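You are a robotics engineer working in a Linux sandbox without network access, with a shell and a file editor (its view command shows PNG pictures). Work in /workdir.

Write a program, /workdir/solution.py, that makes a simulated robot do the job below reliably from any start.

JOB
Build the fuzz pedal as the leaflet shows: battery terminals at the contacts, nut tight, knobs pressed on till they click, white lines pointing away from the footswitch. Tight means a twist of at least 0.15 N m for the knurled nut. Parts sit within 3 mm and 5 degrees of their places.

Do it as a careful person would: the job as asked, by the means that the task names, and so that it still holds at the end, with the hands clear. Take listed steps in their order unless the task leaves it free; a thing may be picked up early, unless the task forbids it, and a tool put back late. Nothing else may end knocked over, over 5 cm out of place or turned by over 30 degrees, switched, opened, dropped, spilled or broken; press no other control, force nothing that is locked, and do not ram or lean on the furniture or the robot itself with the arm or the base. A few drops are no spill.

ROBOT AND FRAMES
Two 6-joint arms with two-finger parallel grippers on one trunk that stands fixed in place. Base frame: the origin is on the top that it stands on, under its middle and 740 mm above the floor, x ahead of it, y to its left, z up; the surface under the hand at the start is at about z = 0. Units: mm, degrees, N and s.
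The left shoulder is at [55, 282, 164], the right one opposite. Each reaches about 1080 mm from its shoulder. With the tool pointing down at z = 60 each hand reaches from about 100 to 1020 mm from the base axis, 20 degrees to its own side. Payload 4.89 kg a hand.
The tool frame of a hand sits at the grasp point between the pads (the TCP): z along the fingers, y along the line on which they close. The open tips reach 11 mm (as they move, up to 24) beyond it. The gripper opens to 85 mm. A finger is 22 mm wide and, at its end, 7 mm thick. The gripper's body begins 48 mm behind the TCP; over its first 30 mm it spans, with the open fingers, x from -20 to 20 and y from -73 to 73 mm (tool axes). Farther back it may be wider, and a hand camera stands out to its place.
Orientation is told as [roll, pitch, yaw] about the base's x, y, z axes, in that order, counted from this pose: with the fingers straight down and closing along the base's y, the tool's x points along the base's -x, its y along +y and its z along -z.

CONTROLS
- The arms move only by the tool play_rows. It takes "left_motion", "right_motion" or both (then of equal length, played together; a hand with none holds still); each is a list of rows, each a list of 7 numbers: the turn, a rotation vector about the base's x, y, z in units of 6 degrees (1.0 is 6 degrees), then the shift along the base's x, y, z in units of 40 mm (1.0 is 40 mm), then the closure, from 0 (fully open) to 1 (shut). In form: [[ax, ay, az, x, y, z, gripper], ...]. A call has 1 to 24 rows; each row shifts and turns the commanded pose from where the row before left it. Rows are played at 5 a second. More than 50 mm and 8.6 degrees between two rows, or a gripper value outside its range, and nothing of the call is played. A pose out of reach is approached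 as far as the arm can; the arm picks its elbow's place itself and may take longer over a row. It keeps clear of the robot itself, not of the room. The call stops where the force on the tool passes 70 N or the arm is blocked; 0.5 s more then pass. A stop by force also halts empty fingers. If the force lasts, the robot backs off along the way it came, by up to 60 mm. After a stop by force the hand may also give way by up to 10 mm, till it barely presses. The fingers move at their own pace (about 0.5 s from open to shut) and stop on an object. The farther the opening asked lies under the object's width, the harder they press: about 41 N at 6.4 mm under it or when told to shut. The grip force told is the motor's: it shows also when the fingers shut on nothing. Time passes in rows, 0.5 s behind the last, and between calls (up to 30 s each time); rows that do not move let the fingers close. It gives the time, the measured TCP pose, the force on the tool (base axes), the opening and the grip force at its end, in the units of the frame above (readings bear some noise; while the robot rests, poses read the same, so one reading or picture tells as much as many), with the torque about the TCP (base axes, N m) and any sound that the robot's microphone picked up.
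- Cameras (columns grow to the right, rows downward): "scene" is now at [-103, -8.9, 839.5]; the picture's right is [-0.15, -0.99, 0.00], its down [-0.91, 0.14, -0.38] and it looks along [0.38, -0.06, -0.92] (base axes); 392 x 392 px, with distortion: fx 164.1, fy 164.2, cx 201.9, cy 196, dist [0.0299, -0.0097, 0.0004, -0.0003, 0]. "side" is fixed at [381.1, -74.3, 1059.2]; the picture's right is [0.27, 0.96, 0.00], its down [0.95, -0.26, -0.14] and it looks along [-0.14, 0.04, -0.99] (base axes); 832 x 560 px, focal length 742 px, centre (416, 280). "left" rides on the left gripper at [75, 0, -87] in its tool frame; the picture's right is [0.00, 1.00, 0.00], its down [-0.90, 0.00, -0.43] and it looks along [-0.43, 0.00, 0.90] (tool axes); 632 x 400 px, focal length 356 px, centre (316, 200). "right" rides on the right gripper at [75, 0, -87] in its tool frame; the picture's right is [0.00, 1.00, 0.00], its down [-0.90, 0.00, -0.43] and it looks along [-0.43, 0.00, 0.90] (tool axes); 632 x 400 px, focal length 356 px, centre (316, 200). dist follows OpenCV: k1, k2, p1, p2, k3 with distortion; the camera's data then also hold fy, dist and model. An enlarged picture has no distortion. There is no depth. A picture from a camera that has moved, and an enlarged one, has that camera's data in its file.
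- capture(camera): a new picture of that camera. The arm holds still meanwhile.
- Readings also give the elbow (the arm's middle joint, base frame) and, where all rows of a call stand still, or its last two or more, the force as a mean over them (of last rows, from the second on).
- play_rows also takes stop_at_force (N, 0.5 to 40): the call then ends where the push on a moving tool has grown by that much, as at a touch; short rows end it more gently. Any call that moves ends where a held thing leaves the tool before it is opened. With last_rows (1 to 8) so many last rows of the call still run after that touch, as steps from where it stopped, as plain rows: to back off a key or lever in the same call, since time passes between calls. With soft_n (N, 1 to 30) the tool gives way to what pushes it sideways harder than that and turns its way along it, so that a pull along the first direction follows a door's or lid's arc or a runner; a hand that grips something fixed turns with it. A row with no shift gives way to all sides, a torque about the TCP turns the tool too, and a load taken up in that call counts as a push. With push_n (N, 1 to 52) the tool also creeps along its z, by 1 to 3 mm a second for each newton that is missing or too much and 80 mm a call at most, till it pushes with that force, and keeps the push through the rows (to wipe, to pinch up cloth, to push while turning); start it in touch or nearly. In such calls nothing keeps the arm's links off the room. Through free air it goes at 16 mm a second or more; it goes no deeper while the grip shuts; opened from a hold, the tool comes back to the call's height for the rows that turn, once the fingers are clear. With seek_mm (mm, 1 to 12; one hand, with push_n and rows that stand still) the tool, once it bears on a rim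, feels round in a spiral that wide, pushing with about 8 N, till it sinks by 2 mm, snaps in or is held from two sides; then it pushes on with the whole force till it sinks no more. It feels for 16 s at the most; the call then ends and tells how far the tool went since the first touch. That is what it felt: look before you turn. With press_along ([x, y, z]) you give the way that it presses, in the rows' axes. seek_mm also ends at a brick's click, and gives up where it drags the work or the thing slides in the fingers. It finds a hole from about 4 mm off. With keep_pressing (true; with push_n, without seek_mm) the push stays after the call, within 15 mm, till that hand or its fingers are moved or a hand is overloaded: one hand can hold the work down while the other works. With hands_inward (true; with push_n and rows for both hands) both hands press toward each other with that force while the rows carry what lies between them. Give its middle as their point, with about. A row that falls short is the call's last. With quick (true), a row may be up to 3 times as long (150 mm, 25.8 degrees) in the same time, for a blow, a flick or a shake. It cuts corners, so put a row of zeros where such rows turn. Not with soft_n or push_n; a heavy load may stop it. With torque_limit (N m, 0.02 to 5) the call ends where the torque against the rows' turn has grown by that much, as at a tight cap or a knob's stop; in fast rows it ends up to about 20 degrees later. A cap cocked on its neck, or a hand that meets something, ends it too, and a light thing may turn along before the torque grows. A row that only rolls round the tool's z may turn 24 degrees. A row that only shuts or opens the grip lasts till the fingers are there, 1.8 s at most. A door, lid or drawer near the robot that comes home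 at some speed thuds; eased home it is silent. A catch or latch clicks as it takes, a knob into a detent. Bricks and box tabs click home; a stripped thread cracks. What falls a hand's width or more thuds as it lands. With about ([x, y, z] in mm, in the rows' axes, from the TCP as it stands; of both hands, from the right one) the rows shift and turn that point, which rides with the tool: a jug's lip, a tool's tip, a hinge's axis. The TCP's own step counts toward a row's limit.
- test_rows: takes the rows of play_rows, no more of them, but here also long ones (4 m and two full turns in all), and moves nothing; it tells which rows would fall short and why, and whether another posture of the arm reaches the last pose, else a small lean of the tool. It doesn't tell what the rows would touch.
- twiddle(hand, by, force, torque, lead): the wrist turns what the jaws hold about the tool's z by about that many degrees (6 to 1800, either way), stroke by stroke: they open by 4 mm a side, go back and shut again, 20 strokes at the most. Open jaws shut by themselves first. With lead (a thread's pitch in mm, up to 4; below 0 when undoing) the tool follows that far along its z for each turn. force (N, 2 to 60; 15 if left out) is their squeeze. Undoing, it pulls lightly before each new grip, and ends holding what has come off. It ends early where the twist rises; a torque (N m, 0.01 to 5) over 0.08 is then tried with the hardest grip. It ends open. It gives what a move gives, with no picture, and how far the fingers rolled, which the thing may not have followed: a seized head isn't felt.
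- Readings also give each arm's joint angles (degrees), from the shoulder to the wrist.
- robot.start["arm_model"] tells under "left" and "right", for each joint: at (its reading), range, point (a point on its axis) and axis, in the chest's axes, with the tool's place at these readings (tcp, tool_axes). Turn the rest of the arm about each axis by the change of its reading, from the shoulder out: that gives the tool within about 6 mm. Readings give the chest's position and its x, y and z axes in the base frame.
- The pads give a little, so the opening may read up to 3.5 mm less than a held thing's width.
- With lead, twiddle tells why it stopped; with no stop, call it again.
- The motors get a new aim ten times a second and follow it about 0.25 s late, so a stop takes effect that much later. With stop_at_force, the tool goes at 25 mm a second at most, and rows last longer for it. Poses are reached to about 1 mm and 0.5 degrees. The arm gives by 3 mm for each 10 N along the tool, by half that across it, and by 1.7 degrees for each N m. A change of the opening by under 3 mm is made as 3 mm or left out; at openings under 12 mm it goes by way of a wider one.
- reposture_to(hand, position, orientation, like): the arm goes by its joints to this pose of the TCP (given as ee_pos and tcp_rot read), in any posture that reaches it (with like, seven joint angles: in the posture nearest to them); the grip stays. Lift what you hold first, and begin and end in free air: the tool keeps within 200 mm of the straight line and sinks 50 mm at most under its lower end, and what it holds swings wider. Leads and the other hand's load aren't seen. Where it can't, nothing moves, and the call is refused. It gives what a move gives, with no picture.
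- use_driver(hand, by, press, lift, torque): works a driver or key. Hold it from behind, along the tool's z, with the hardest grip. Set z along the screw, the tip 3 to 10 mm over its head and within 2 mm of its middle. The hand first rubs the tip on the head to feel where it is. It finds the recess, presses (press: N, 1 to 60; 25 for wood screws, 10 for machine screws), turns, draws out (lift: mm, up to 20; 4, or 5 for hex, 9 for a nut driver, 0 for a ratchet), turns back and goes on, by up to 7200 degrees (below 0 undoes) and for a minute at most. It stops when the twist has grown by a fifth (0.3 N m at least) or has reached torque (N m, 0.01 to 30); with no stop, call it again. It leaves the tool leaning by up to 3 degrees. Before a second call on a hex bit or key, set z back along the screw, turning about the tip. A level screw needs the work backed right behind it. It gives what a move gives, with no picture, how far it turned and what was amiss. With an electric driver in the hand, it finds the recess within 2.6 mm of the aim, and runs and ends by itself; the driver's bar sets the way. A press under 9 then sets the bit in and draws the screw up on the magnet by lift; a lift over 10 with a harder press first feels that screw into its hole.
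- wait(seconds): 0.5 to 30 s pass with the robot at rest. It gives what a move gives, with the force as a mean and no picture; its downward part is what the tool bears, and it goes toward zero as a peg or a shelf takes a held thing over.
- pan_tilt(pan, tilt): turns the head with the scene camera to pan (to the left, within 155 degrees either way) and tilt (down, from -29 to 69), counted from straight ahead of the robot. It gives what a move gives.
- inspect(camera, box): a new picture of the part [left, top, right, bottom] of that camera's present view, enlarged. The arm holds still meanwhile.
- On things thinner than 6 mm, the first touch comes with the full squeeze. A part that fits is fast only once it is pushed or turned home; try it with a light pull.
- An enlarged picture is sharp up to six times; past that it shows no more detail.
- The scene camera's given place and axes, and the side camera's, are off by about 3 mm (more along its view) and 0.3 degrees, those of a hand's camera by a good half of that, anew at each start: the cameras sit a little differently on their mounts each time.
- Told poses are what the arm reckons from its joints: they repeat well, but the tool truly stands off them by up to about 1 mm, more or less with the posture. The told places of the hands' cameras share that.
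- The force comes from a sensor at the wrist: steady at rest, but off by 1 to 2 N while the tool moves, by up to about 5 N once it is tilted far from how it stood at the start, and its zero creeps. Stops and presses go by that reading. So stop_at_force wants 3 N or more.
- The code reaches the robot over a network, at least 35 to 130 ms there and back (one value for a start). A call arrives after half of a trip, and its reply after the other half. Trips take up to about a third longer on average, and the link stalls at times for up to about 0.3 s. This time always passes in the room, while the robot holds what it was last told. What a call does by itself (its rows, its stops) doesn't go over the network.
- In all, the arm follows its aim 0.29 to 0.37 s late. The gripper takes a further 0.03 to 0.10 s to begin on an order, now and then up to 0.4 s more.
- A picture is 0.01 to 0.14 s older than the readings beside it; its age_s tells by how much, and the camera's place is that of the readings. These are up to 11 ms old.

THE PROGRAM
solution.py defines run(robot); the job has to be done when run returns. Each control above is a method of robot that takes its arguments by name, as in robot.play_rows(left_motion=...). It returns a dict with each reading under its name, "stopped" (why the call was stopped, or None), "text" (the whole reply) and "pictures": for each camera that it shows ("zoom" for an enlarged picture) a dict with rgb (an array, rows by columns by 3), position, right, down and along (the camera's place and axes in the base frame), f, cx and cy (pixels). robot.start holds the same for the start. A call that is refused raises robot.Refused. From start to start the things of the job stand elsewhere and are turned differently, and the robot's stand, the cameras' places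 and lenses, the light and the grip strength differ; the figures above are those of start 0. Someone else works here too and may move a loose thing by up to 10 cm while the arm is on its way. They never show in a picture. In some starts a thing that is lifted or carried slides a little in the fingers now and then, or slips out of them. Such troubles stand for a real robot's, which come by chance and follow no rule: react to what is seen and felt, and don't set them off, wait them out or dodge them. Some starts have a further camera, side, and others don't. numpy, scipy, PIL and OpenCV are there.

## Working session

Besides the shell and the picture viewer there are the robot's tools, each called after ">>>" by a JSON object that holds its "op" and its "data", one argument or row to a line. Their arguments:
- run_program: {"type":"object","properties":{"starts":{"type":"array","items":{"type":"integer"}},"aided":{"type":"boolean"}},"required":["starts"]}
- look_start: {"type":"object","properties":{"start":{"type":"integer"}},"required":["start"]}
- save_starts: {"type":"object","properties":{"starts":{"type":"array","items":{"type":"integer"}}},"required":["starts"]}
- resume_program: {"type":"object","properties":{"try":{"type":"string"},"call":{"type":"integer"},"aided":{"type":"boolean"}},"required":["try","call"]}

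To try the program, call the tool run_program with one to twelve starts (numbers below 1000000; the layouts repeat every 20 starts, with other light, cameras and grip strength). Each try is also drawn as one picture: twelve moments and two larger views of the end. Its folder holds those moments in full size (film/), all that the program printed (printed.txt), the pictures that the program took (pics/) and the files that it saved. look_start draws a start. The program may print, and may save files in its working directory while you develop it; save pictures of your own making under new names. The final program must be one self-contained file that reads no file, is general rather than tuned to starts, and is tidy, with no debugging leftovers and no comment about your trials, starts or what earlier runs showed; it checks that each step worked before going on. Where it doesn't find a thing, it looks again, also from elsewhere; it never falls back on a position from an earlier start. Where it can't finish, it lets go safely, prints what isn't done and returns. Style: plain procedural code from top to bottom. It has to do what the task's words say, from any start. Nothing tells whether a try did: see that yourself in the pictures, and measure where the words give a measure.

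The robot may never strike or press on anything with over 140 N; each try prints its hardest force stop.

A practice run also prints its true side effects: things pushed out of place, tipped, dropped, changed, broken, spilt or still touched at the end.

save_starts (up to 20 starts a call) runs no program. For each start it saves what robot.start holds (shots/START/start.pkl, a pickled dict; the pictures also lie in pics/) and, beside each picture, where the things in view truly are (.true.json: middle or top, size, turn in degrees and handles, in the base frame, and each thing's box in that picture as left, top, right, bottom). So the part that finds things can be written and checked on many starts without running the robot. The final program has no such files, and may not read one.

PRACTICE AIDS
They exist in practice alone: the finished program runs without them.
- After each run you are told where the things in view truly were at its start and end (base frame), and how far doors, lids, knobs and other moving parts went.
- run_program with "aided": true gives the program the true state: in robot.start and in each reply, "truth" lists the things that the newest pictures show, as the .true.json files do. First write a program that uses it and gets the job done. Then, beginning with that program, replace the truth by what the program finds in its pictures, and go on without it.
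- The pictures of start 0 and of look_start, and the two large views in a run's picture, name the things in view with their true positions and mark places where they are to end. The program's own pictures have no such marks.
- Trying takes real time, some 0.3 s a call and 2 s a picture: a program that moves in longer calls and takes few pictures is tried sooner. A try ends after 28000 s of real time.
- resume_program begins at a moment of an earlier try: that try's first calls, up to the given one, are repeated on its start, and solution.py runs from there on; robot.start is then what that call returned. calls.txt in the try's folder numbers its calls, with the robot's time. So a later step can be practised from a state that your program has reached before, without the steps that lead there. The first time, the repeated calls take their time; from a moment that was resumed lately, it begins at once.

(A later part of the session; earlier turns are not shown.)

```bash
cd /workdir; cat src/p2_motion.py
```

```text
# ---------------------------------------------------------------------------------------------
# The robot's body and the room to keep clear of
# ---------------------------------------------------------------------------------------------

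SIDE = {"left": 1, "right": -1}
OTHER = {"left": "right", "right": "left"}
DOWN = np.diag([-1.0, 1.0, -1.0, 1.0])
UP = np.array([0.0, 0.0, 1.0])
OPEN = 85.2
RIGHT_WALL = -545

state = {}


def tool_pose(pos, yaw=0.0, pitch=0.0):
    return frame(pos, yaw) @ frame(turn=(0, pitch, 0)) @ DOWN


def tip_reach(width):
    """How far the fingertips reach beyond the TCP at this opening."""
    return np.interp(width, [0, 17, 34, 51, 68, 85], [23.6, 24.2, 23.0, 20.5, 16.6, 10.7])


def chain(a, b, radius, count):
    """Balls (x, y, z, radius) along a line."""
    return np.c_[np.linspace(a, b, count), np.full(count, radius)]


POST = np.vstack([chain((0, 0, 5), (0, 0, 45), 48, 3), chain((-5, 0, 100), (-103, 0, 760), 22, 28),
                  chain((-110, -12, 85), (58, -12, 85), 16, 12), chain((-110, 12, 85), (58, 12, 85), 16, 12),
                  chain((-103, -40, 830), (-103, 40, 830), 70, 3)])


def posture(hand, tool):
    """The arm with its elbow up for this tool pose, or None out of reach.

    It gives the heading of the arm, the roll of its last joint, and balls over its three stretches.
    """
    side, along = SIDE[hand], tool[:3, 2]
    base = np.array([60.0, 420.0 * side, 164.0])
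    wrist = tool[:3, 3] - 242 * along
    dx, dy = (wrist - base)[:2]
    if np.hypot(dx, dy) < 165:
        return None
    heading = np.arctan2(dy, dx) + side * np.arcsin(134 / np.hypot(dx, dy))
    ahead = np.array([np.cos(heading), np.sin(heading), 0])
    inward = side * np.array([ahead[1], -ahead[0], 0])
    axis = side * np.cross(inward, along)
    if norm(axis) < 0.3:
        return None
    axis /= norm(axis)
    bend = wrist - 100 * axis
    out, up = (bend - base) @ ahead, bend[2] - base[2]
    span = np.hypot(out, up)
    if not 135 < span < 805:
        return None
    lift = np.arctan2(up, out) + np.arccos((425 ** 2 + span ** 2 - 392 ** 2) / (850 * span))
    elbow = base + 425 * (np.cos(lift) * ahead + np.sin(lift) * UP)
    roll = np.degrees(np.arctan2(np.cross(axis, tool[:3, 0]) @ along, -axis @ tool[:3, 0]))
    near = np.vstack([chain(base - 150 * UP, base - 130 * UP, 74, 2), chain(base - 90 * UP, base + 15 * UP, 62, 4),
                      chain(base + 50 * inward, base + 158 * inward, 64, 4),
                      chain(base + 138 * inward, elbow + 138 * inward, 54, 12)])
    middle = np.vstack([chain(elbow + 158 * inward, elbow, 64, 5),
                        chain(elbow + 7 * inward, bend - 127 * inward, 45, 12)])
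    far = np.vstack([chain(bend - 145 * inward, bend, 44, 6), chain(bend - 18 * axis, wrist, 44, 5),
                     chain(wrist - 18 * along, wrist + 130 * along, 42, 6)])
    return dict(heading=np.degrees(heading), roll=roll, near=near, middle=middle, far=far)


def hand_balls(width):
    """Balls over the gripper's body with its camera, and over its fingers, in the tool frame."""
    tip, y = tip_reach(width), width / 2
    body = [chain((50, 0, -108), (50, 0, -108), 14, 1), chain((82, -6, -101), (82, 6, -101), 24, 2)]
    fingers = []
    for s in (-1, 1):
        knuckle = (0, s * (43 + 0.12 * width), -68)
        body += [chain((0, 0, -68), knuckle, 22, 3), chain(knuckle, (0, s * (y + 10), tip - 50), 17, 4)]
        fingers += [chain((-7.8, s * (y + 3.5), tip - z), (7.8, s * (y + 3.5), tip - z), 3.7, 5) for z in (3.7, 9, 16, 26)]
        fingers += [chain((0, s * (y + 7), tip - 18), (0, s * (y + 8), tip - 34), 7, 3)]
    return np.vstack(body), np.vstack(fingers)


def placed(pose, balls):
    return np.c_[apply(pose, balls[:, :3]), balls[:, 3]]


def apart(a, b):
    return (cdist(a[:, :3], b[:, :3]) - a[:, 3:] - b[:, 3]).min()


def whole_arm(hand, tool):
    arm = posture(hand, tool)
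    return np.vstack([arm["near"], arm["middle"], arm["far"], placed(tool, np.vstack(hand_balls(OPEN)))])


def room(hand, tools, width=OPEN, load=None, without=None):
    """The least room to spare over these tool poses: for the arm, and from the things on the bench.

    load holds points of a held part in the tool frame; without is a part that does not count.
    """
    body, fingers = hand_balls(width)
    gripper = np.vstack([body, fingers])
    if load is not None:
        gripper = np.vstack([gripper, np.c_[load, np.zeros(len(load))]])
    other = whole_arm(OTHER[hand], state["aim"][OTHER[hand]] if hand == state["hand"] else parking(OTHER[hand]))
    arm_room, grippers, wrists = np.inf, [], []
    for tool in tools:
        arm = posture(hand, tool)
        if arm is None or abs(arm["roll"]) > 166:
            return -np.inf, -np.inf
        own = placed(tool, gripper)
        links = np.vstack([arm["middle"], arm["far"], own])
        every = np.vstack([arm["near"], links])
        arm_room = min(arm_room, apart(own, arm["near"]) - 25, apart(arm["far"], arm["near"]) - 30,
                       apart(every, POST) - 12, apart(every, other) - 20,
                       (every[:, 1] - every[:, 3]).min() - RIGHT_WALL, (placed(tool, body) @ [0, 0, 1, -1]).min() - 8,
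                       (arm["far"] @ [0, 0, 1, -1]).min() - 40)
        grippers.append(own)
        wrists.append(arm["far"])
    grippers = np.vstack(grippers)
    front = np.vstack([grippers, *wrists])
    arm_room = min(arm_room, (state["leaflets"].query(front[:, :3], distance_upper_bound=110)[0] - front[:, 3]).min() - 8)
    low = grippers[grippers[:, 2] < 110]
    if len(low) == 0:
        return arm_room, 50.0
    return arm_room, (cdist(low[:, :3], things(without, low[:, :2])) - low[:, 3:]).min(initial=50.0)


def on_bench():
    """The parts on the bench whose place is known."""
    return [part for part in state["parts"] if part["pose"] is not None]


def things(without=None, around=None):
    """Points over all that is known to lie on the bench, or over as much of it as is near these places."""
    points = np.vstack([state["clutter"], *[apply(p["pose"], p["skin"]) for p in on_bench() if p is not without]])
    if around is not None:
        points = points[cKDTree(around).query(points[:, :2], distance_upper_bound=45)[0] < 45]
    return points


def glide(hand, start, goal, step=38.0):
    """Poses along the straight line to the goal, turning the way round that the last joint allows."""
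    ends = [posture(hand, pose) or dict(roll=0, heading=0) for pose in (start, goal)]
    yaws = [yaw_of(pose @ DOWN) for pose in (start, goal)]
    leans = [turn_of(pose @ DOWN @ frame(yaw=-yaw)) for pose, yaw in zip((start, goal), yaws)]
    turn = ends[1]["roll"] + ends[1]["heading"] - ends[0]["roll"] - ends[0]["heading"]
    turn += wrap(yaws[1] - yaws[0] - turn)
    shift = goal[:3, 3] - start[:3, 3]
    count = int(max(norm(shift) / step, (abs(turn) + norm(leans[1] - leans[0])) / 8)) + 1
    return [frame(start[:3, 3] + s * shift, turn=leans[0] + s * (leans[1] - leans[0])) @ frame(yaw=yaws[0] + s * turn) @ DOWN
            for s in np.arange(1, count + 1) / count]


def routes(hand, start, goal, width, load):
    """Clear ways from start to goal, as lists of corner poses: up, across and down, the simplest first."""
    def spare(poses):
        arm_room, bench_room = room(hand, poses, width, load)
        return min(arm_room, bench_room - 6)

    needed = min(0, spare([start]), spare([goal])) - 2
    if needed < -100:
        return
    for height in (TRAVEL, 200, 340):
        first, last = (raised(pose, max(0, height - pose[2, 3])) for pose in (start, goal))
        choices = [[first, last]]
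        for x, y in ((290, 0), (330, 260 * SIDE[hand]), (330, -150 * SIDE[hand]), (420, 0), (210, 0)):
            hub_first, hub_last = first.copy(), last.copy()
            hub_first[:2, 3] = hub_last[:2, 3] = x, y
            choices += [[first, hub_last, last], [first, hub_first, last], [first, hub_first, hub_last, last]]
        for choice in choices:
            corners = [start]
            for pose in choice + [goal]:
                if max(gap(corners[-1], pose)) > 0.01:
                    corners.append(pose)
            if all(spare(glide(hand, a, b, 25)) >= needed for a, b in zip(corners, corners[1:])):
                yield corners


# ---------------------------------------------------------------------------------------------
# Moving
# ---------------------------------------------------------------------------------------------

TRAVEL = 105.0
ALOFT = tool_pose((330, -40, 340))


def call(control, **arguments):
    reply = getattr(state["robot"], control)(**arguments)
    if "left_ee_pos" in reply:
        state["reading"] = reply
        state["clicks"] += "snap" in reply["text"]
    return reply


def reading(hand, name):
    return np.array(state["reading"][f"{hand}_{name}"], float)


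def measured(hand):
    turn = Rotation.from_euler("xyz", reading(hand, "tcp_rot"), degrees=True).as_rotvec(degrees=True)
    return frame(reading(hand, "ee_pos"), turn=turn) @ DOWN


def rows_for(hand, poses):
    closure = float(np.clip(1 - state["width"][hand] / OPEN, 0, 1))
    poses = [state["aim"][hand], *poses]
    return [[*map(float, turn_of(b @ inv(a)) / 6), *map(float, (b[:3, 3] - a[:3, 3]) / 40), closure]
            for a, b in zip(poses, poses[1:])]


def play(hand, poses, give=0, **options):
    """Moves the tool through the poses, and tells whether it was not stopped on its way.

    give is how far the tool may be held back by what it touches.
    """
    for i in range(0, len(poses), 24):
        reply = call("play_rows", **{hand + "_motion": rows_for(hand, poses[i:i + 24])}, **options)
        aim, now = poses[i:i + 24][-1], measured(hand)
        short = max(gap(aim, now)) > 2.5 + give
        if reply["stopped"] or short or "push_n" in options:
            aim = now
        elif not give:
            aim = frame(0.7 * aim[:3, 3] + 0.3 * now[:3, 3], turn=0.3 * turn_of(now @ inv(aim))) @ frame(turn=turn_of(aim))
        state["aim"][hand] = aim
        if reply["stopped"] or (short and "push_n" not in options):
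            return False
    return True


def move(hand, goal, step=38.0, **options):
    return play(hand, glide(hand, state["aim"][hand], goal, step), **options)


def set_width(hand, width):
    state["width"][hand] = width
    play(hand, [state["aim"][hand]], give=10)


def in_reach(hand, corners):
    """Whether the robot itself finds nothing in the way of a walk through these poses."""
    poses = [state["aim"][hand]]
    for corner in corners:
        poses += glide(hand, poses[-1], corner, 1000)[::-8][::-1]
    return len(poses) <= 25 and "fall short" not in call("test_rows", **{hand + "_motion": rows_for(hand, poses[1:])})["text"]


def load():
    """Points over the part in the hand, in the tool frame."""
    return apply(state["held"]["in_hand"], state["held"]["skin"][::3]) if state["held"] else None


def travel(hand, goal, then=()):
    """Takes the tool to the goal by a clear route, if the poses in then can be reached from there."""
    for tried, corners in enumerate(routes(hand, state["aim"][hand], goal, max(state["width"][hand], reading(hand, "width")), load())):
        if in_reach(hand, [*corners[1:], *then] or corners):
            return play(hand, [pose for a, b in zip(corners, corners[1:]) for pose in glide(hand, a, b)])
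        if tried == 3:
            break
    return False


def parking(hand):
    return tool_pose((45, 180 * SIDE[hand], 705), -60 * SIDE[hand])


def park(hand):
    """Folds the arm up over its shoulder, which leaves the whole bench to the other one."""
    if gap(state["aim"][hand], parking(hand))[0] < 5:
        return True
    return travel(hand, parking(hand)) or (travel(hand, ALOFT) and travel(hand, parking(hand)))
```

```bash
cd /workdir; cat src/p3_fit.py
```

```text
# ---------------------------------------------------------------------------------------------
# Pictures, and fitting the outline of a part to them
# ---------------------------------------------------------------------------------------------

LENS = frame((75, 0, -87), turn=(0, -25.53, 0)) @ frame(yaw=90)


def view_from(hand, tool, picture):
    """A picture's optics with the pose of the camera, and with what the hand itself puts in the way."""
    own = [(finger_solids(reading(hand, "width")), tool)]
    if state["held"]:
        own.append((state["held"]["solids"], tool @ state["held"]["in_hand"]))
    return dict(tool=tool, camera=tool @ state["lens"][hand], own=own, f=picture["f"],
                centre=np.array([picture["cx"], picture["cy"]]) - 0.5, size=np.array(picture["rgb"].shape[1::-1]))


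def pixels(view, points):
    seen = apply(inv(view["camera"]), points)
    return seen[..., :2] / np.maximum(seen[..., 2:], 1) * view["f"] + view["centre"]


def on_level(view, spots, height):
    """Where the rays through these pixels meet the level plane at that height."""
    spots = np.asarray(spots, float)
    rays = np.concatenate([(spots - view["centre"]) / view["f"], np.ones_like(spots[..., :1])], -1) @ view["camera"][:3, :3].T
    eye = view["camera"][:3, 3]
    return eye + rays * (height - eye[2]) / np.minimum(rays[..., 2:], -0.05)


def in_picture(view, spots, margin=3):
    return ((spots >= margin) & (spots <= view["size"] - 1 - margin)).all(-1)


def look(hand, around=None):
    """A new view from the hand: all of it, or enlarged around these points."""
    if around is None:
        picture = call("capture", camera=hand)["pictures"][hand]
    else:
        whole = view_from(hand, measured(hand), state["optics"][hand])
        spots, size = pixels(whole, around), whole["size"]
        half = size / 2 * np.clip(((np.ptp(spots, axis=0) + 14) / size).max(), 1 / 6, 1)
        middle = np.clip((spots.min(0) + spots.max(0)) / 2, half, size - half)
        picture = call("inspect", camera=hand, box=[int(round(v)) for v in (*(middle - half), *(middle + half))])["pictures"]["zoom"]
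    tone = cv2.GaussianBlur(np.sqrt(picture["rgb"].astype(np.float32) + 4), (0, 0), 1.0)
    return dict(view_from(hand, measured(hand), picture), tone=tone)


def brightness(view, points):
    """The picture's brightness at a table of points."""
    return cv2.remap(view["tone"].mean(2), pixels(view, points).astype(np.float32), None, cv2.INTER_LINEAR)


def finger_solids(width):
    """What the fingers hide from the hand's camera, in the tool frame."""
    tip, y = tip_reach(width), width / 2
    return [solid for s in (-1, 1) for solid in (
        block(0, s * (y + 3.9), 11.2, 3.9, tip - 38, tip + 0.3), block(0, s * (y + 10), 9, 6, tip - 40, tip - 8),
        block(0, s * (y + 16), 19, 16, tip - 75, tip - 36))]


def hidden(points, eye, solids, margin=0.15):
    """Which of the points are hidden from the eye by one of the solids."""
    ray = (eye - points) / norm(eye - points, axis=1, keepdims=True)
    ray[np.abs(ray) < 1e-9] = 1e-9
    result = np.zeros(len(points), bool)
    for s in solids:
        if s["hole"]:
            continue
        start, half = points - s["mid"], s["half"] + margin
        a, b = (-half - start) / ray, (half - start) / ray
        enter, leave = np.minimum(a, b).max(1), np.maximum(a, b).min(1)
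        if s["corner"] == s["half"][0] == s["half"][1]:
            slope = (ray[:, :2] ** 2).sum(1)
            nearest = -(start[:, :2] * ray[:, :2]).sum(1) / slope
            inside = half[0] ** 2 - ((start[:, :2] + nearest[:, None] * ray[:, :2]) ** 2).sum(1)
            run = np.where(inside > 0, np.sqrt(np.abs(inside) / slope), -1e9)
            enter, leave = np.maximum(enter, nearest - run), np.minimum(leave, nearest + run)
        result |= (leave > np.maximum(enter, 0)) & (leave > 1.2)
    return result


def contour(solid, eye):
    """Points on a solid's outline as seen from the eye, each with the direction across the outline."""
    rim, normals, bevel, mid, half = (solid[key] for key in ("rim", "normals", "bevel", "mid", "half"))
    toward = ((eye[:2] - rim) * normals).sum(1)
    facing = toward > 0
    points, along = [], []
    for up in (1, -1) if solid["foot"] else (1,):
        z = mid[2] + up * (half[2] - bevel)
        seen = (eye[2] - z) * up > 0
        shown = solid["used"] & ((facing != seen) | (solid["lid"] and up == 1 and seen))
        points.append(np.c_[rim[shown], np.full(shown.sum(), z)])
        along.append(np.c_[-normals[shown, 1], normals[shown, 0], np.zeros(shown.sum())])
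    if not solid["hole"] and half[2] > 2:
        heights = mid[2] + np.arange(bevel + 1 - half[2], half[2] - bevel - 0.5, 1.5)
        for i in np.flatnonzero(facing != np.roll(facing, 1)):
            out = normals[i] * abs(toward[i - 1]) + normals[i - 1] * abs(toward[i])
            out /= norm(out)
            edge = mid[:2] + np.sign(out) * (half[:2] - solid["corner"]) + out * (solid["corner"] - bevel)
            points.append(np.c_[np.tile(edge, (len(heights), 1)), heights])
            along.append(np.tile(UP, (len(heights), 1)))
    points = np.vstack(points)
    across = np.cross(np.vstack(along), eye - points)
    across *= np.where((across * (points - mid)).sum(1) < 0, -1, 1)[:, None] / (norm(across, axis=1, keepdims=True) + 1e-9)
    return points + bevel * across, across


def outline(view, solids, pose, blockers=()):
    """The points of a part's outline that this view shows, with the direction across it, weight and tint.

    blockers are pairs of solids and their pose that may stand in front, as the fingers may.
    """
    eye = view["camera"][:3, 3]
    own_eye = apply(inv(pose), eye)
    rows = []
    for s in solids:
        if s["weight"] > 0:
            points, across = contour(s, own_eye)
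            others = [o for o in solids if o is not s and not (s["hole"] and bored(o, s))]
            rows.append(np.c_[points, across, np.tile([s["weight"], *s["tint"]], (len(points), 1))][~hidden(points, own_eye, others)])
    rows = np.vstack(rows)
    points = apply(pose, rows[:, :3])
    shown = in_picture(view, pixels(view, points))
    for others, place in (*view["own"], *blockers):
        if others is not solids:
            shown &= ~hidden(apply(inv(place), points), apply(inv(place), eye), others, 0.5)
    return points[shown], rows[shown, 3:6] @ pose[:3, :3].T, rows[shown, 6], rows[shown, 7:]


def bored(solid, hole):
    """Whether the hole opens in the top of that solid."""
    return abs(solid["mid"][2] + solid["half"][2] - hole["mid"][2] - hole["half"][2]) < 0.1


def edge_offsets(view, points, across, reach):
    """How far across the outline the picture's best edge lies at each point, and how strong it is."""
    spots = pixels(view, points)
    ways = apply(inv(view["camera"]), points + across)[:, :2] - apply(inv(view["camera"]), points)[:, :2]
    ways /= norm(ways, axis=1, keepdims=True)
    scale = ((pixels(view, points + 0.1 * across) - spots) * ways).sum(1) * 10
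    span = int(np.clip(reach * np.median(scale), 2, 60)) + 2
    steps = np.arange(-span, span + 1.0)
    lines = (spots[:, None] + steps[:, None] * ways[:, None]).astype(np.float32)
    profile = cv2.remap(view["tone"], lines[..., 0], lines[..., 1], cv2.INTER_LINEAR, borderMode=cv2.BORDER_REPLICATE)
    slope = norm(profile[:, 2:] - profile[:, :-2], axis=2) / 2
    peaks = (slope[:, 1:-1] >= slope[:, :-2]) & (slope[:, 1:-1] > slope[:, 2:])
    merit = np.sqrt(slope[:, 1:-1]) * peaks * np.exp(-(steps[2:-2] / span) ** 2)
    best = merit.argmax(1)
    a, b, c = (slope[np.arange(len(points)), best + i] for i in range(3))
    offsets = steps[best + 2] + np.clip(0.5 * (a - c) / np.minimum(a - 2 * b + c, -1e-6), -0.5, 0.5)
    return offsets / scale, b * (merit.max(1) > 0)


def fit(views, solids, pose, leeway, blockers=(), reaches=(3, 2, 1.4, 1, 0.7, 0.7)):
    """Refines a part's pose, and tells what share of its outline then lies on edges in the pictures.

    leeway is how far off the given pose may be, along and about the base's axes.
    """
    first, hold, share = pose, 1 / np.square(leeway), 0.0
    for reach in reaches:
        rows = []
        for view in views:
            points, across, weight, _ = outline(view, solids, pose, blockers)
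            if len(points):
                offsets, strength = edge_offsets(view, points, across, reach)
                rows.append(np.c_[across, np.radians(np.cross(points - pose[:3, 3], across)), offsets, weight, strength])
        if sum(map(len, rows)) < 12:
            return pose, 0.0
        rows = np.vstack(rows)
        slopes, (offsets, weight, strength) = rows[:, :6], rows[:, 6:].T
        trust = 4 * weight * np.clip(strength / 0.4, 0, 1) / (1 + (4 * offsets / reach) ** 2)
        drift = np.r_[pose[:3, 3] - first[:3, 3], turn_of(pose @ inv(first))]
        step = np.linalg.solve(slopes.T @ (slopes * trust[:, None]) + np.diag(hold), slopes.T @ (trust * offsets) - hold * drift)
        pose = frame(pose[:3, 3] + step[:3], turn=step[3:]) @ frame(turn=turn_of(pose))
        share = np.average(np.clip(strength / 0.25, 0, 1) * (np.abs(offsets - slopes @ step) < 0.4), weights=weight)
    return pose, share


def grid(reach, step, axes):
    """Shifts of up to reach along each of the axes."""
    ticks = np.arange(-round(reach / step), round(reach / step) + 1) * step
    return np.stack(np.meshgrid(*[ticks] * len(axes)), -1).reshape(-1, len(axes)) @ np.array(axes)


def scored(views, solids, poses, shifts, step, blockers=()):
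    """Each of the poses at the shift where the colours change across its outline as they should, with its score."""
    sums, totals = np.zeros((len(poses), len(shifts))), np.full(len(poses), 10.0)
    for view in views:
        depth = apply(inv(view["camera"]), poses[0][:3, 3])[2]
        tone = cv2.GaussianBlur(view["tone"], (0, 0), np.clip(0.5 * step * view["f"] / max(depth, 50), 0.5, 12))
        moves = (shifts @ view["camera"][:3, :3]).astype(np.float32)[:, None]
        for i, pose in enumerate(poses):
            points, across, weight, tint = outline(view, solids, pose, blockers)
            if len(points) == 0:
                continue
            few = slice(None, None, len(points) // 200 + 1)
            sides = []
            for side in (-step, step):
                seen = apply(inv(view["camera"]), points + side * across)[few].astype(np.float32) + moves
                spots = (seen[..., :2] * (view["f"] / seen[..., 2:]) + view["centre"]).astype(np.float32)
                sides.append(cv2.remap(tone, spots, None, cv2.INTER_LINEAR, borderMode=cv2.BORDER_REPLICATE))
            sums[i] += np.clip(np.einsum("spc,pc->sp", sides[0] - sides[1], tint[few]) / 1.5, -1, 1) @ weight[few]
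            totals[i] += weight[few].sum()
    return [(row.max() / total, frame(shifts[row.argmax()]) @ pose) for row, total, pose in zip(sums, totals, poses)]


def search(*arguments):
    """The scored poses, the best first."""
    return sorted(scored(*arguments), key=lambda found: -found[0])


FINGERS = [solid for s in (-1, 1) for solid in (block(10.95, s * 46.6, 0.05, 2.53, -26.76, 7.17, weight=2),
                                                block(0, s * 42.62, 11, 0.05, -26.76, 10.7, DARK, foot=False))]


def calibrate(hand):
    """Finds how the camera truly sits on the hand, from its pictures of the open fingers."""
    tool = measured(hand)
    views = [dict(look(hand, apply(tool, [(18, s * 56, -30), (-16, s * 38, 15), (16, s * 48, 15)])), own=[]) for s in (-1, 1)]
    found = search(views, FINGERS, [views[0]["tool"]], grid(8, 1, np.eye(3)), 1)[0][1]
    found, share = fit(views, FINGERS, found, (3, 3, 3, 0.3, 0.3, 0.3), reaches=(1, 0.7, 0.5, 0.4, 0.3))
    if share > 0.5:
        state["lens"][hand] = inv(found) @ views[0]["camera"]
    return share > 0.5
```

```bash
cd /workdir; cat src/p4_find.py
```

```text
# ---------------------------------------------------------------------------------------------
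# Finding the parts and the obstacles
# ---------------------------------------------------------------------------------------------

CELL = 3.0
CELLS = np.stack(np.meshgrid(np.arange(-60, 660, CELL), np.arange(-510, 510, CELL), indexing="ij"), -1)
LEVEL = np.eye(3)[:2]
STILL = np.zeros((1, 3))
LEAFLET_SLOPE, LEAFLET_HEIGHT = 2.75, 270

# The patch that gives a part away: its colour, its area, and its middle in the part's frame.
PATCHES = {"shell": ("red", 8000, (0, 0, 28)), "board": ("green", 3100, (0, 0, 2)), "chassis": ("pale", 7000, (0, 0, 6)),
           "battery": ("pale", 480, (0, 17, 14)), "nut": ("pale", 480, (0, 0, 8)), "knob": ("dark", 290, (0, 0, 9))}

# The score of an outline that leaves no doubt, and lower ones that do for the parts that nothing else looks like.
SURE = 0.71
ENOUGH = {"chassis": 0.5, "battery": 0.5, "board": 0.4, "shell": 0.5}

# What shows of the parts that can fall over, when they have.
FALLEN = {"battery": SHAPES["battery"], "nut": [rod(0, 0, 11.7, 0, 9.1, 2 * GOLD)], "knob": SHAPES["knob"][:1]}

# Where a part bears a bright mark, which tells its top from its underside.
MARKS = {"battery": (0, -7, 17.2), "knob": (0, 0, 16.4)}

# The turns of the round parts that look different.
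TURNS = {"nut": [0], "knob": range(0, 360, 8)}

OVERVIEWS = [tool_pose((x, y, 340), 0, pitch) for x, y, pitch in (
    (350, 190, 0), (240, 170, 30), (330, -40, 5), (220, -170, 35), (260, -280, 20), (350, -260, 0))]
CLOSER_VIEWS = [tool_pose((x, y, 230), 0, pitch) for x, y, pitch in (
    (350, -340, 0), (260, -250, 35), (350, -110, 0), (220, -90, 35), (220, 110, 35), (350, 110, 0), (350, 300, 0), (280, 260, 35))]


def new_part(name):
    """A part has a pose on the bench if that is known, or else may have one in the hand or a seat on the pedal."""
    return dict(name=name, solids=SHAPES[name], skin=skin(SHAPES[name]), patch=PATCHES[name],
                pose=None, in_hand=None, seat=None, tried=[])


def missing():
    """The loose parts whose place is not known."""
    return [part for part in state["parts"] if all(part[key] is None for key in ("pose", "in_hand", "seat"))]


def corners_of(part, pose, margin):
    low, high = part["skin"].min(0) - margin, part["skin"].max(0) + margin
    return apply(pose, (low + high) / 2 + grid(1, 1, np.diag(high - low) / 2))


def middle_of(part, pose):
    return corners_of(part, pose, 0).mean(0)


def neighbours(part, pose):
    """The solids of the other parts that stand near enough to hide some of this one."""
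    return [(p["solids"], p["pose"]) for p in on_bench() if p is not part and gap(p["pose"], pose)[0] < 130]


def covered(view, bodies, margin):
    """The pixels that are covered by these pairs of solids and their pose."""
    mask = np.zeros(view["size"][::-1], np.uint8)
    for solids, pose in bodies:
        for s in solids:
            points = apply(pose, s["mid"] + grid(1, 1, np.diag(s["half"] + margin)))
            points = points[apply(inv(view["camera"]), points)[:, 2] > 5]
            if len(points) > 2:
                cv2.fillConvexPoly(mask, cv2.convexHull(pixels(view, points).astype(np.int32)), 1)
    return mask > 0


def colours(view):
    """The pixels of each colour that matters, judged against the bench. The hand is left out."""
    sight = ~covered(view, view["own"], 1.5)
    logs = 2 * np.log(view["tone"])
    blue = logs[..., 2] - logs[..., 0]
    logs = logs - np.median(logs[sight & (blue > np.percentile(blue[sight], 80) - 0.25)], axis=0)
    blue, light = logs[..., 2] - logs[..., 0], logs.mean(2)
    green = 1.5 * (logs[..., 1] - light)
    masks = dict(any=sight, bench=(np.abs(blue) < 0.22) & (np.abs(green) < 0.15) & (light > -1.1) & (light < 0.55),
                 red=blue < -1.3, green=green > 0.3, dark=(light < -0.75) & (blue < -0.18) & (np.abs(green) < 0.2),
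                 pale=((blue < -0.25) & (blue > -0.95) & (light > -0.25)) | (light > 0.6))
    return {name: mask & sight for name, mask in masks.items()}


def laid_flat(view, mask):
    """The cells of the bench that lie under these pixels."""
    spots = pixels(view, np.dstack([CELLS, np.zeros(CELLS.shape[:2])])).astype(np.float32)
    return cv2.remap(mask.astype(np.float32), spots, None, cv2.INTER_LINEAR) > 0.5


def spread(cells, reach):
    return cv2.distanceTransform((~cells).astype(np.uint8), cv2.DIST_L2, 5) * CELL <= reach


def behind(bare):
    """The cells beyond the open bench, where the leaflets stand."""
    _, labels, stats, _ = cv2.connectedComponentsWithStats(bare.astype(np.uint8))
    bench = bare & (stats[labels, cv2.CC_STAT_AREA] > 8000 / CELL ** 2)
    return spread(~spread(bench, 60), 60) & (CELLS[..., 0] > 330)


def at_feet(places):
    """Whether these places lie at the foot of an arm or of the robot's post."""
    return np.any([norm(places - (x, y), axis=-1) < radius for x, y, radius in ((60, 420, 85), (60, -420, 85), (0, 0, 60))], axis=0)


def chart(views):
    """Maps the leaflets, and all else on the bench that is no known part."""
    seen, bare = np.zeros((2, *CELLS.shape[:2]), bool)
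    for view in views:
        masks = colours(view)
        seen |= laid_flat(view, masks["any"])
        bare |= laid_flat(view, masks["any"] & (masks["bench"] | covered(view, [(p["solids"], p["pose"]) for p in on_bench()], 3)))
    tall = spread(behind(bare), 25) & ~bare
    low = cv2.morphologyEx((seen & ~bare & ~tall & ~at_feet(CELLS)).astype(np.uint8), cv2.MORPH_OPEN, np.ones((3, 3))) > 0
    rims = CELLS[low & spread(~low, 2 * CELL)]
    state["clutter"] = np.vstack([np.c_[rims, np.full(len(rims), z)] for z in (4, 11, 18)])
    tops = np.dstack([CELLS, np.minimum(np.cumsum(tall, axis=0) * CELL * LEAFLET_SLOPE, LEAFLET_HEIGHT)])[::2, ::2][tall[::2, ::2]]
    columns = np.vstack([tops - depth * UP for depth in np.arange(0, LEAFLET_HEIGHT, 9)])
    state["leaflets"] = cKDTree(columns[columns[:, 2] > 0])


def patches(view, masks, beyond, part):
    """Patches of the part's colour and about its size, the likeliest first: their place, and how unsure it is."""
    colour, area, middle = part["patch"]
    known = covered(view, [(p["solids"], p["pose"]) for p in on_bench()], 1.5)
    mask = cv2.morphologyEx((masks[colour] & ~known).astype(np.uint8), cv2.MORPH_CLOSE, np.ones((3 if area < 1000 else 7,) * 2))
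    ground = (masks["bench"] | known).astype(np.float32)
    found = []
    for rim in cv2.findContours(mask, cv2.RETR_EXTERNAL, cv2.CHAIN_APPROX_SIMPLE)[0]:
        rim = cv2.convexHull(rim)[:, 0]
        hull = on_level(view, rim, middle[2])[:, :2].astype(np.float32)
        size = cv2.contourArea(hull)
        if 0.4 < size / area < 2.6 and in_picture(view, rim, 1).all():
            place = np.array(cv2.minAreaRect(hull)[0])
            ring = place + (hull - place) * (1 + 7 / norm(hull - place, axis=1, keepdims=True))
            ring = np.linspace(ring, np.roll(ring, 1, axis=0), 4)
            ring = pixels(view, np.dstack([ring, np.full(ring.shape[:2], middle[2])])).astype(np.float32)
            alone = cv2.remap(ground, ring, None, cv2.INTER_LINEAR).mean() > (0.55 if area < 1000 else 0.2)
            if alone and not at_feet(place) and cdist([place], beyond).min(initial=99) > CELL:
                found.append((abs(np.log(size / area)), np.r_[place, middle[2]], 4 + abs(size - area) ** 0.5 / 2.5))
    return [patch[1:] for patch in sorted(found, key=lambda patch: patch[0])]


def resting(part, turn):
    """The part's pose when it is turned like that and touches the bench."""
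    return raised(frame(turn=turn), -apply(frame(turn=turn), part["skin"])[:, 2].min())


def toppled(pose):
    return tilt_of(pose) > 60


def solids_of(part, pose):
    return FALLEN[part["name"]] if toppled(pose) else part["solids"]


def leeway_of(part):
    """How a part on the bench may lie otherwise than thought. Only the board may be propped up."""
    return (5, 5, 3, 6, 6, 8) if part["name"] == "board" else (5, 5, 0.02, 0.02, 0.02, 8)


def distinct(found):
    """The three best of the scored poses that are turned differently."""
    chosen = []
    for score, pose in found:
        if all(gap(pose, other)[1] > 25 for _, other in chosen):
            chosen.append((score, pose))
    return chosen[:3]


def lie_of(view, part, place, reach, lie):
    """The part's pose with its patch near that place, lying like lie but for its yaw, and the score of its outline there."""
    solids, blockers = solids_of(part, lie), neighbours(part, frame(place))
    size = np.ptp(part["skin"], axis=0).max()
    step = float(np.clip(size / 28, 1.0, 4))
    plain = [s for s in solids if s["half"].max() > size / 18]
    centred = frame((*-apply(lie, part["patch"][2])[:2], 0)) @ lie
    yaws = [0] if part["name"] == "nut" and not toppled(lie) else range(0, 360, 8)
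    poses = [frame((*place[:2], 0), yaw) @ centred for yaw in yaws]
    found = distinct(search([view], plain, poses, grid(reach, step, LEVEL), step, blockers))
    if part["name"] == "board":
        leans = [frame((0, 0, 0.55 * tilt), turn=tilt * frame(yaw=way)[:3, 0]) for tilt in (14, 28) for way in range(0, 360, 45)]
        propped = [pose @ lean for _, pose in found for lean in leans]
        found += search([view], plain, propped, grid(12, step, LEVEL), step, blockers)[:3]
    fitted = [fit([view], solids, pose, leeway_of(part), blockers, (2 * step, 1.5 * step, step, 1.5, 1, 1))[0] for _, pose in found]
    unhindered = dict(view, own=(), centre=view["centre"] + 5000, size=view["size"] + 10000)
    found = []
    for score, pose in search([view], solids, fitted, STILL, 0.8, blockers):
        shown, whole = outline(view, solids, pose, blockers)[2].sum(), outline(unhindered, solids, pose)[2].sum()
        found.append((score * min(1, 1.25 * shown / (whole + 1)), pose))
    return max(found, key=lambda scored: scored[0])


def recognise(hand, part, place, reach):
    """Looks closely at a patch. It gives the part's pose, upright or fallen over, if the patch belongs to that part."""
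    radius = norm(part["skin"][:, :2] - part["patch"][2][:2], axis=1).max()
    view = look(hand, place + grid(1, 1, LEVEL) * (radius + reach + 6))
    score, pose = lie_of(view, part, place, reach, np.eye(4))
    if part["name"] in FALLEN and score < SURE:
        fallen_score, fallen_pose = lie_of(view, part, place, reach, resting(part, (0, 90, 0)))
        if fallen_score > SURE:
            score, pose = fallen_score, fallen_pose
    return pose if score > ENOUGH.get(part["name"], SURE) else None


def scan(hand):
    """Looks for the parts whose place is not known in the hand's present view, and gives that view."""
    view = look(hand)
    masks = colours(view)
    beyond = CELLS[behind(laid_flat(view, masks["bench"]))]
    missed = set()
    for part in missing():
        if part["name"] not in missed:
            for place, reach in patches(view, masks, beyond, part)[:3]:
                part["pose"] = recognise(hand, part, place, reach)
                if part["pose"] is not None:
                    break
            else:
                missed.add(part["name"])
    return view


def survey(hand):
    """Finds the loose parts and the obstacles anew from high above."""
    views = []
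    for tool in OVERVIEWS if state["aim"][hand][1, 3] > 0 else OVERVIEWS[::-1]:
        if travel(hand, tool):
            if not views:
                for part in on_bench():
                    part["pose"] = part["pose"] if part is state["pedal"] else None
            views.append(scan(hand))
    if len(views) == len(OVERVIEWS):
        chart(views)


def locate(name):
    """The parts of that name whose place is known. If there is none, it is looked for from high above, then from nearer."""
    def found():
        return [part for part in on_bench() if part["name"] == name]

    if not found():
        survey(state["hand"])
    for tool in CLOSER_VIEWS:
        if not found() and travel(state["hand"], tool):
            scan(state["hand"])
    return found()


def right_way_up(views, pose, mark):
    """The pose, or that pose turned over, whichever puts the mark on the face that shows more of a bright spot.

    A face that no view shows ranks between a blank one and a marked one.
    """
    ways, signs = (pose, pose @ frame((0, 0, mark[2]), turn=(0, 180, 0))), []
    for way in ways:
        contrasts = []
        for view in views:
            sight = apply(inv(way), view["camera"][:3, 3]) - mark
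            if sight[2] > 0.33 * norm(sight):
                tone = brightness(view, apply(way, grid(4.5, 0.5, LEVEL) + mark)[None])
                contrasts.append(np.percentile(tone, 95) / np.percentile(tone, 60))
        signs.append(max(contrasts, default=1.3))
    return ways[np.argmax(signs)]


def likeliest_lie(views, part, middle):
    """The part's pose with its middle near that place, upright or fallen over as agrees best with all of the views."""
    solids, blockers = FALLEN[part["name"]], neighbours(part, part["pose"])
    poses = [frame((*middle[:2], 0), yaw) @ frame((*-middle_of(part, lie)[:2], 0)) @ lie
             for lie in (np.eye(4), resting(part, (0, 90, 0))) for yaw in range(0, 360, 6)]
    found = [scored([view], solids, poses, grid(4, 0.8, LEVEL), 0.8, blockers) for view in views]
    best = np.argmax([sum(score for score, _ in row) for row in zip(*found)])
    pose = fit(views, solids, found[0][best][1], leeway_of(part), blockers)[0]
    return right_way_up(views, pose, MARKS[part["name"]]) if part["name"] in MARKS else pose


def study(hand, part):
    """Looks at a part from all round, to tell whether and how it has fallen over."""
    middle = middle_of(part, part["pose"])
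    tools = [tool_pose((*middle[:2], TRAVEL), yaw) @ frame((50, 0, 0)) for yaw in range(-150, 180, 60)]
    views = [look(hand, corners_of(part, part["pose"], 8)) for tool in tools if travel(hand, tool)]
    if len(views) > 1:
        part["pose"] = likeliest_lie(views, part, middle)
        if not toppled(part["pose"]):
            still_there(hand, part)


def along_line(view, pose):
    """A knob's pose turned to the middle of its white line, as found on a row of cuts across that."""
    across, along = np.meshgrid(np.arange(-2.5, 2.51, 0.1), np.arange(1, 6.6, 0.5))
    tone = brightness(view, apply(pose, np.dstack([across, along, np.full_like(along, 16.6)])))
    white = np.clip((tone - tone.min(1, keepdims=True)) / (np.ptp(tone, axis=1, keepdims=True) + 1e-6), 0.3, 0.7) - 0.299
    return pose @ frame(yaw=-np.degrees(np.polyfit(along[:, 0], (white * across).sum(1) / white.sum(1), 1)[0]))


def examine(hand, part, poses, leeway, shifts=STILL):
    """Looks closely for the part near one of the poses, the likeliest first. It gives the pose that it has there, or None."""
    solids, blockers = solids_of(part, poses[0]), neighbours(part, poses[0])
    view = look(hand, corners_of(part, poses[0], np.abs(shifts).max() + 4))
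    best = search([view], solids, poses, shifts, 1, blockers)[0][1]
    found = []
    for start in [poses[0], best] if max(gap(poses[0], best)) > 0.1 else [best]:
        pose, share = fit([view], solids, start, leeway, blockers, (2, 1.4, 1, 0.7, 0.7, 0.7))
        found.append((share + search([view], solids, [pose], STILL, 0.8, blockers)[0][0], share, pose))
    merit, share, pose = max(found, key=lambda fitted: fitted[0])
    if part["name"] == "knob" and not toppled(pose):
        pose = along_line(view, along_line(view, pose))
    return pose if merit > 0.95 or share > 0.75 else None


def still_there(hand, part):
    """Whether a part on the bench lies about where it is thought to. Its pose is corrected, or else forgotten."""
    turns = [0] if toppled(part["pose"]) else TURNS.get(part["name"], [0, -5, 5, 180])
    poses = [part["pose"] @ frame(yaw=yaw) for yaw in turns]
    part["pose"] = examine(hand, part, poses, leeway_of(part), grid(8, 1, LEVEL))
    return part["pose"] is not None


def vantage(hand, part, tool):
    """A pose above the given one, and turned like it, from which the camera sees most of that part."""
    choices = []
    for x, y in [(x, y) for x in (0, -25, 25, -50, 50) for y in (0, -40, 40, -80, 80)]:
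        place = part["pose"][:3, 3] + tool[:3, :3] @ (x, y, 0)
        pose = frame((*(place - tool[:3, 3])[:2], 135 - tool[2, 3])) @ tool
        shown = outline(view_from(hand, pose, state["optics"][hand]), part["solids"], part["pose"])[2].sum()
        choices.append((shown * (1 - np.hypot(x, y) / 400), pose))
    for _, pose in sorted(choices, key=lambda choice: -choice[0]):
        if min(room(hand, [pose], reading(hand, "width"), load())) > 0:
            return pose
    return raised(tool, 135 - tool[2, 3])
```

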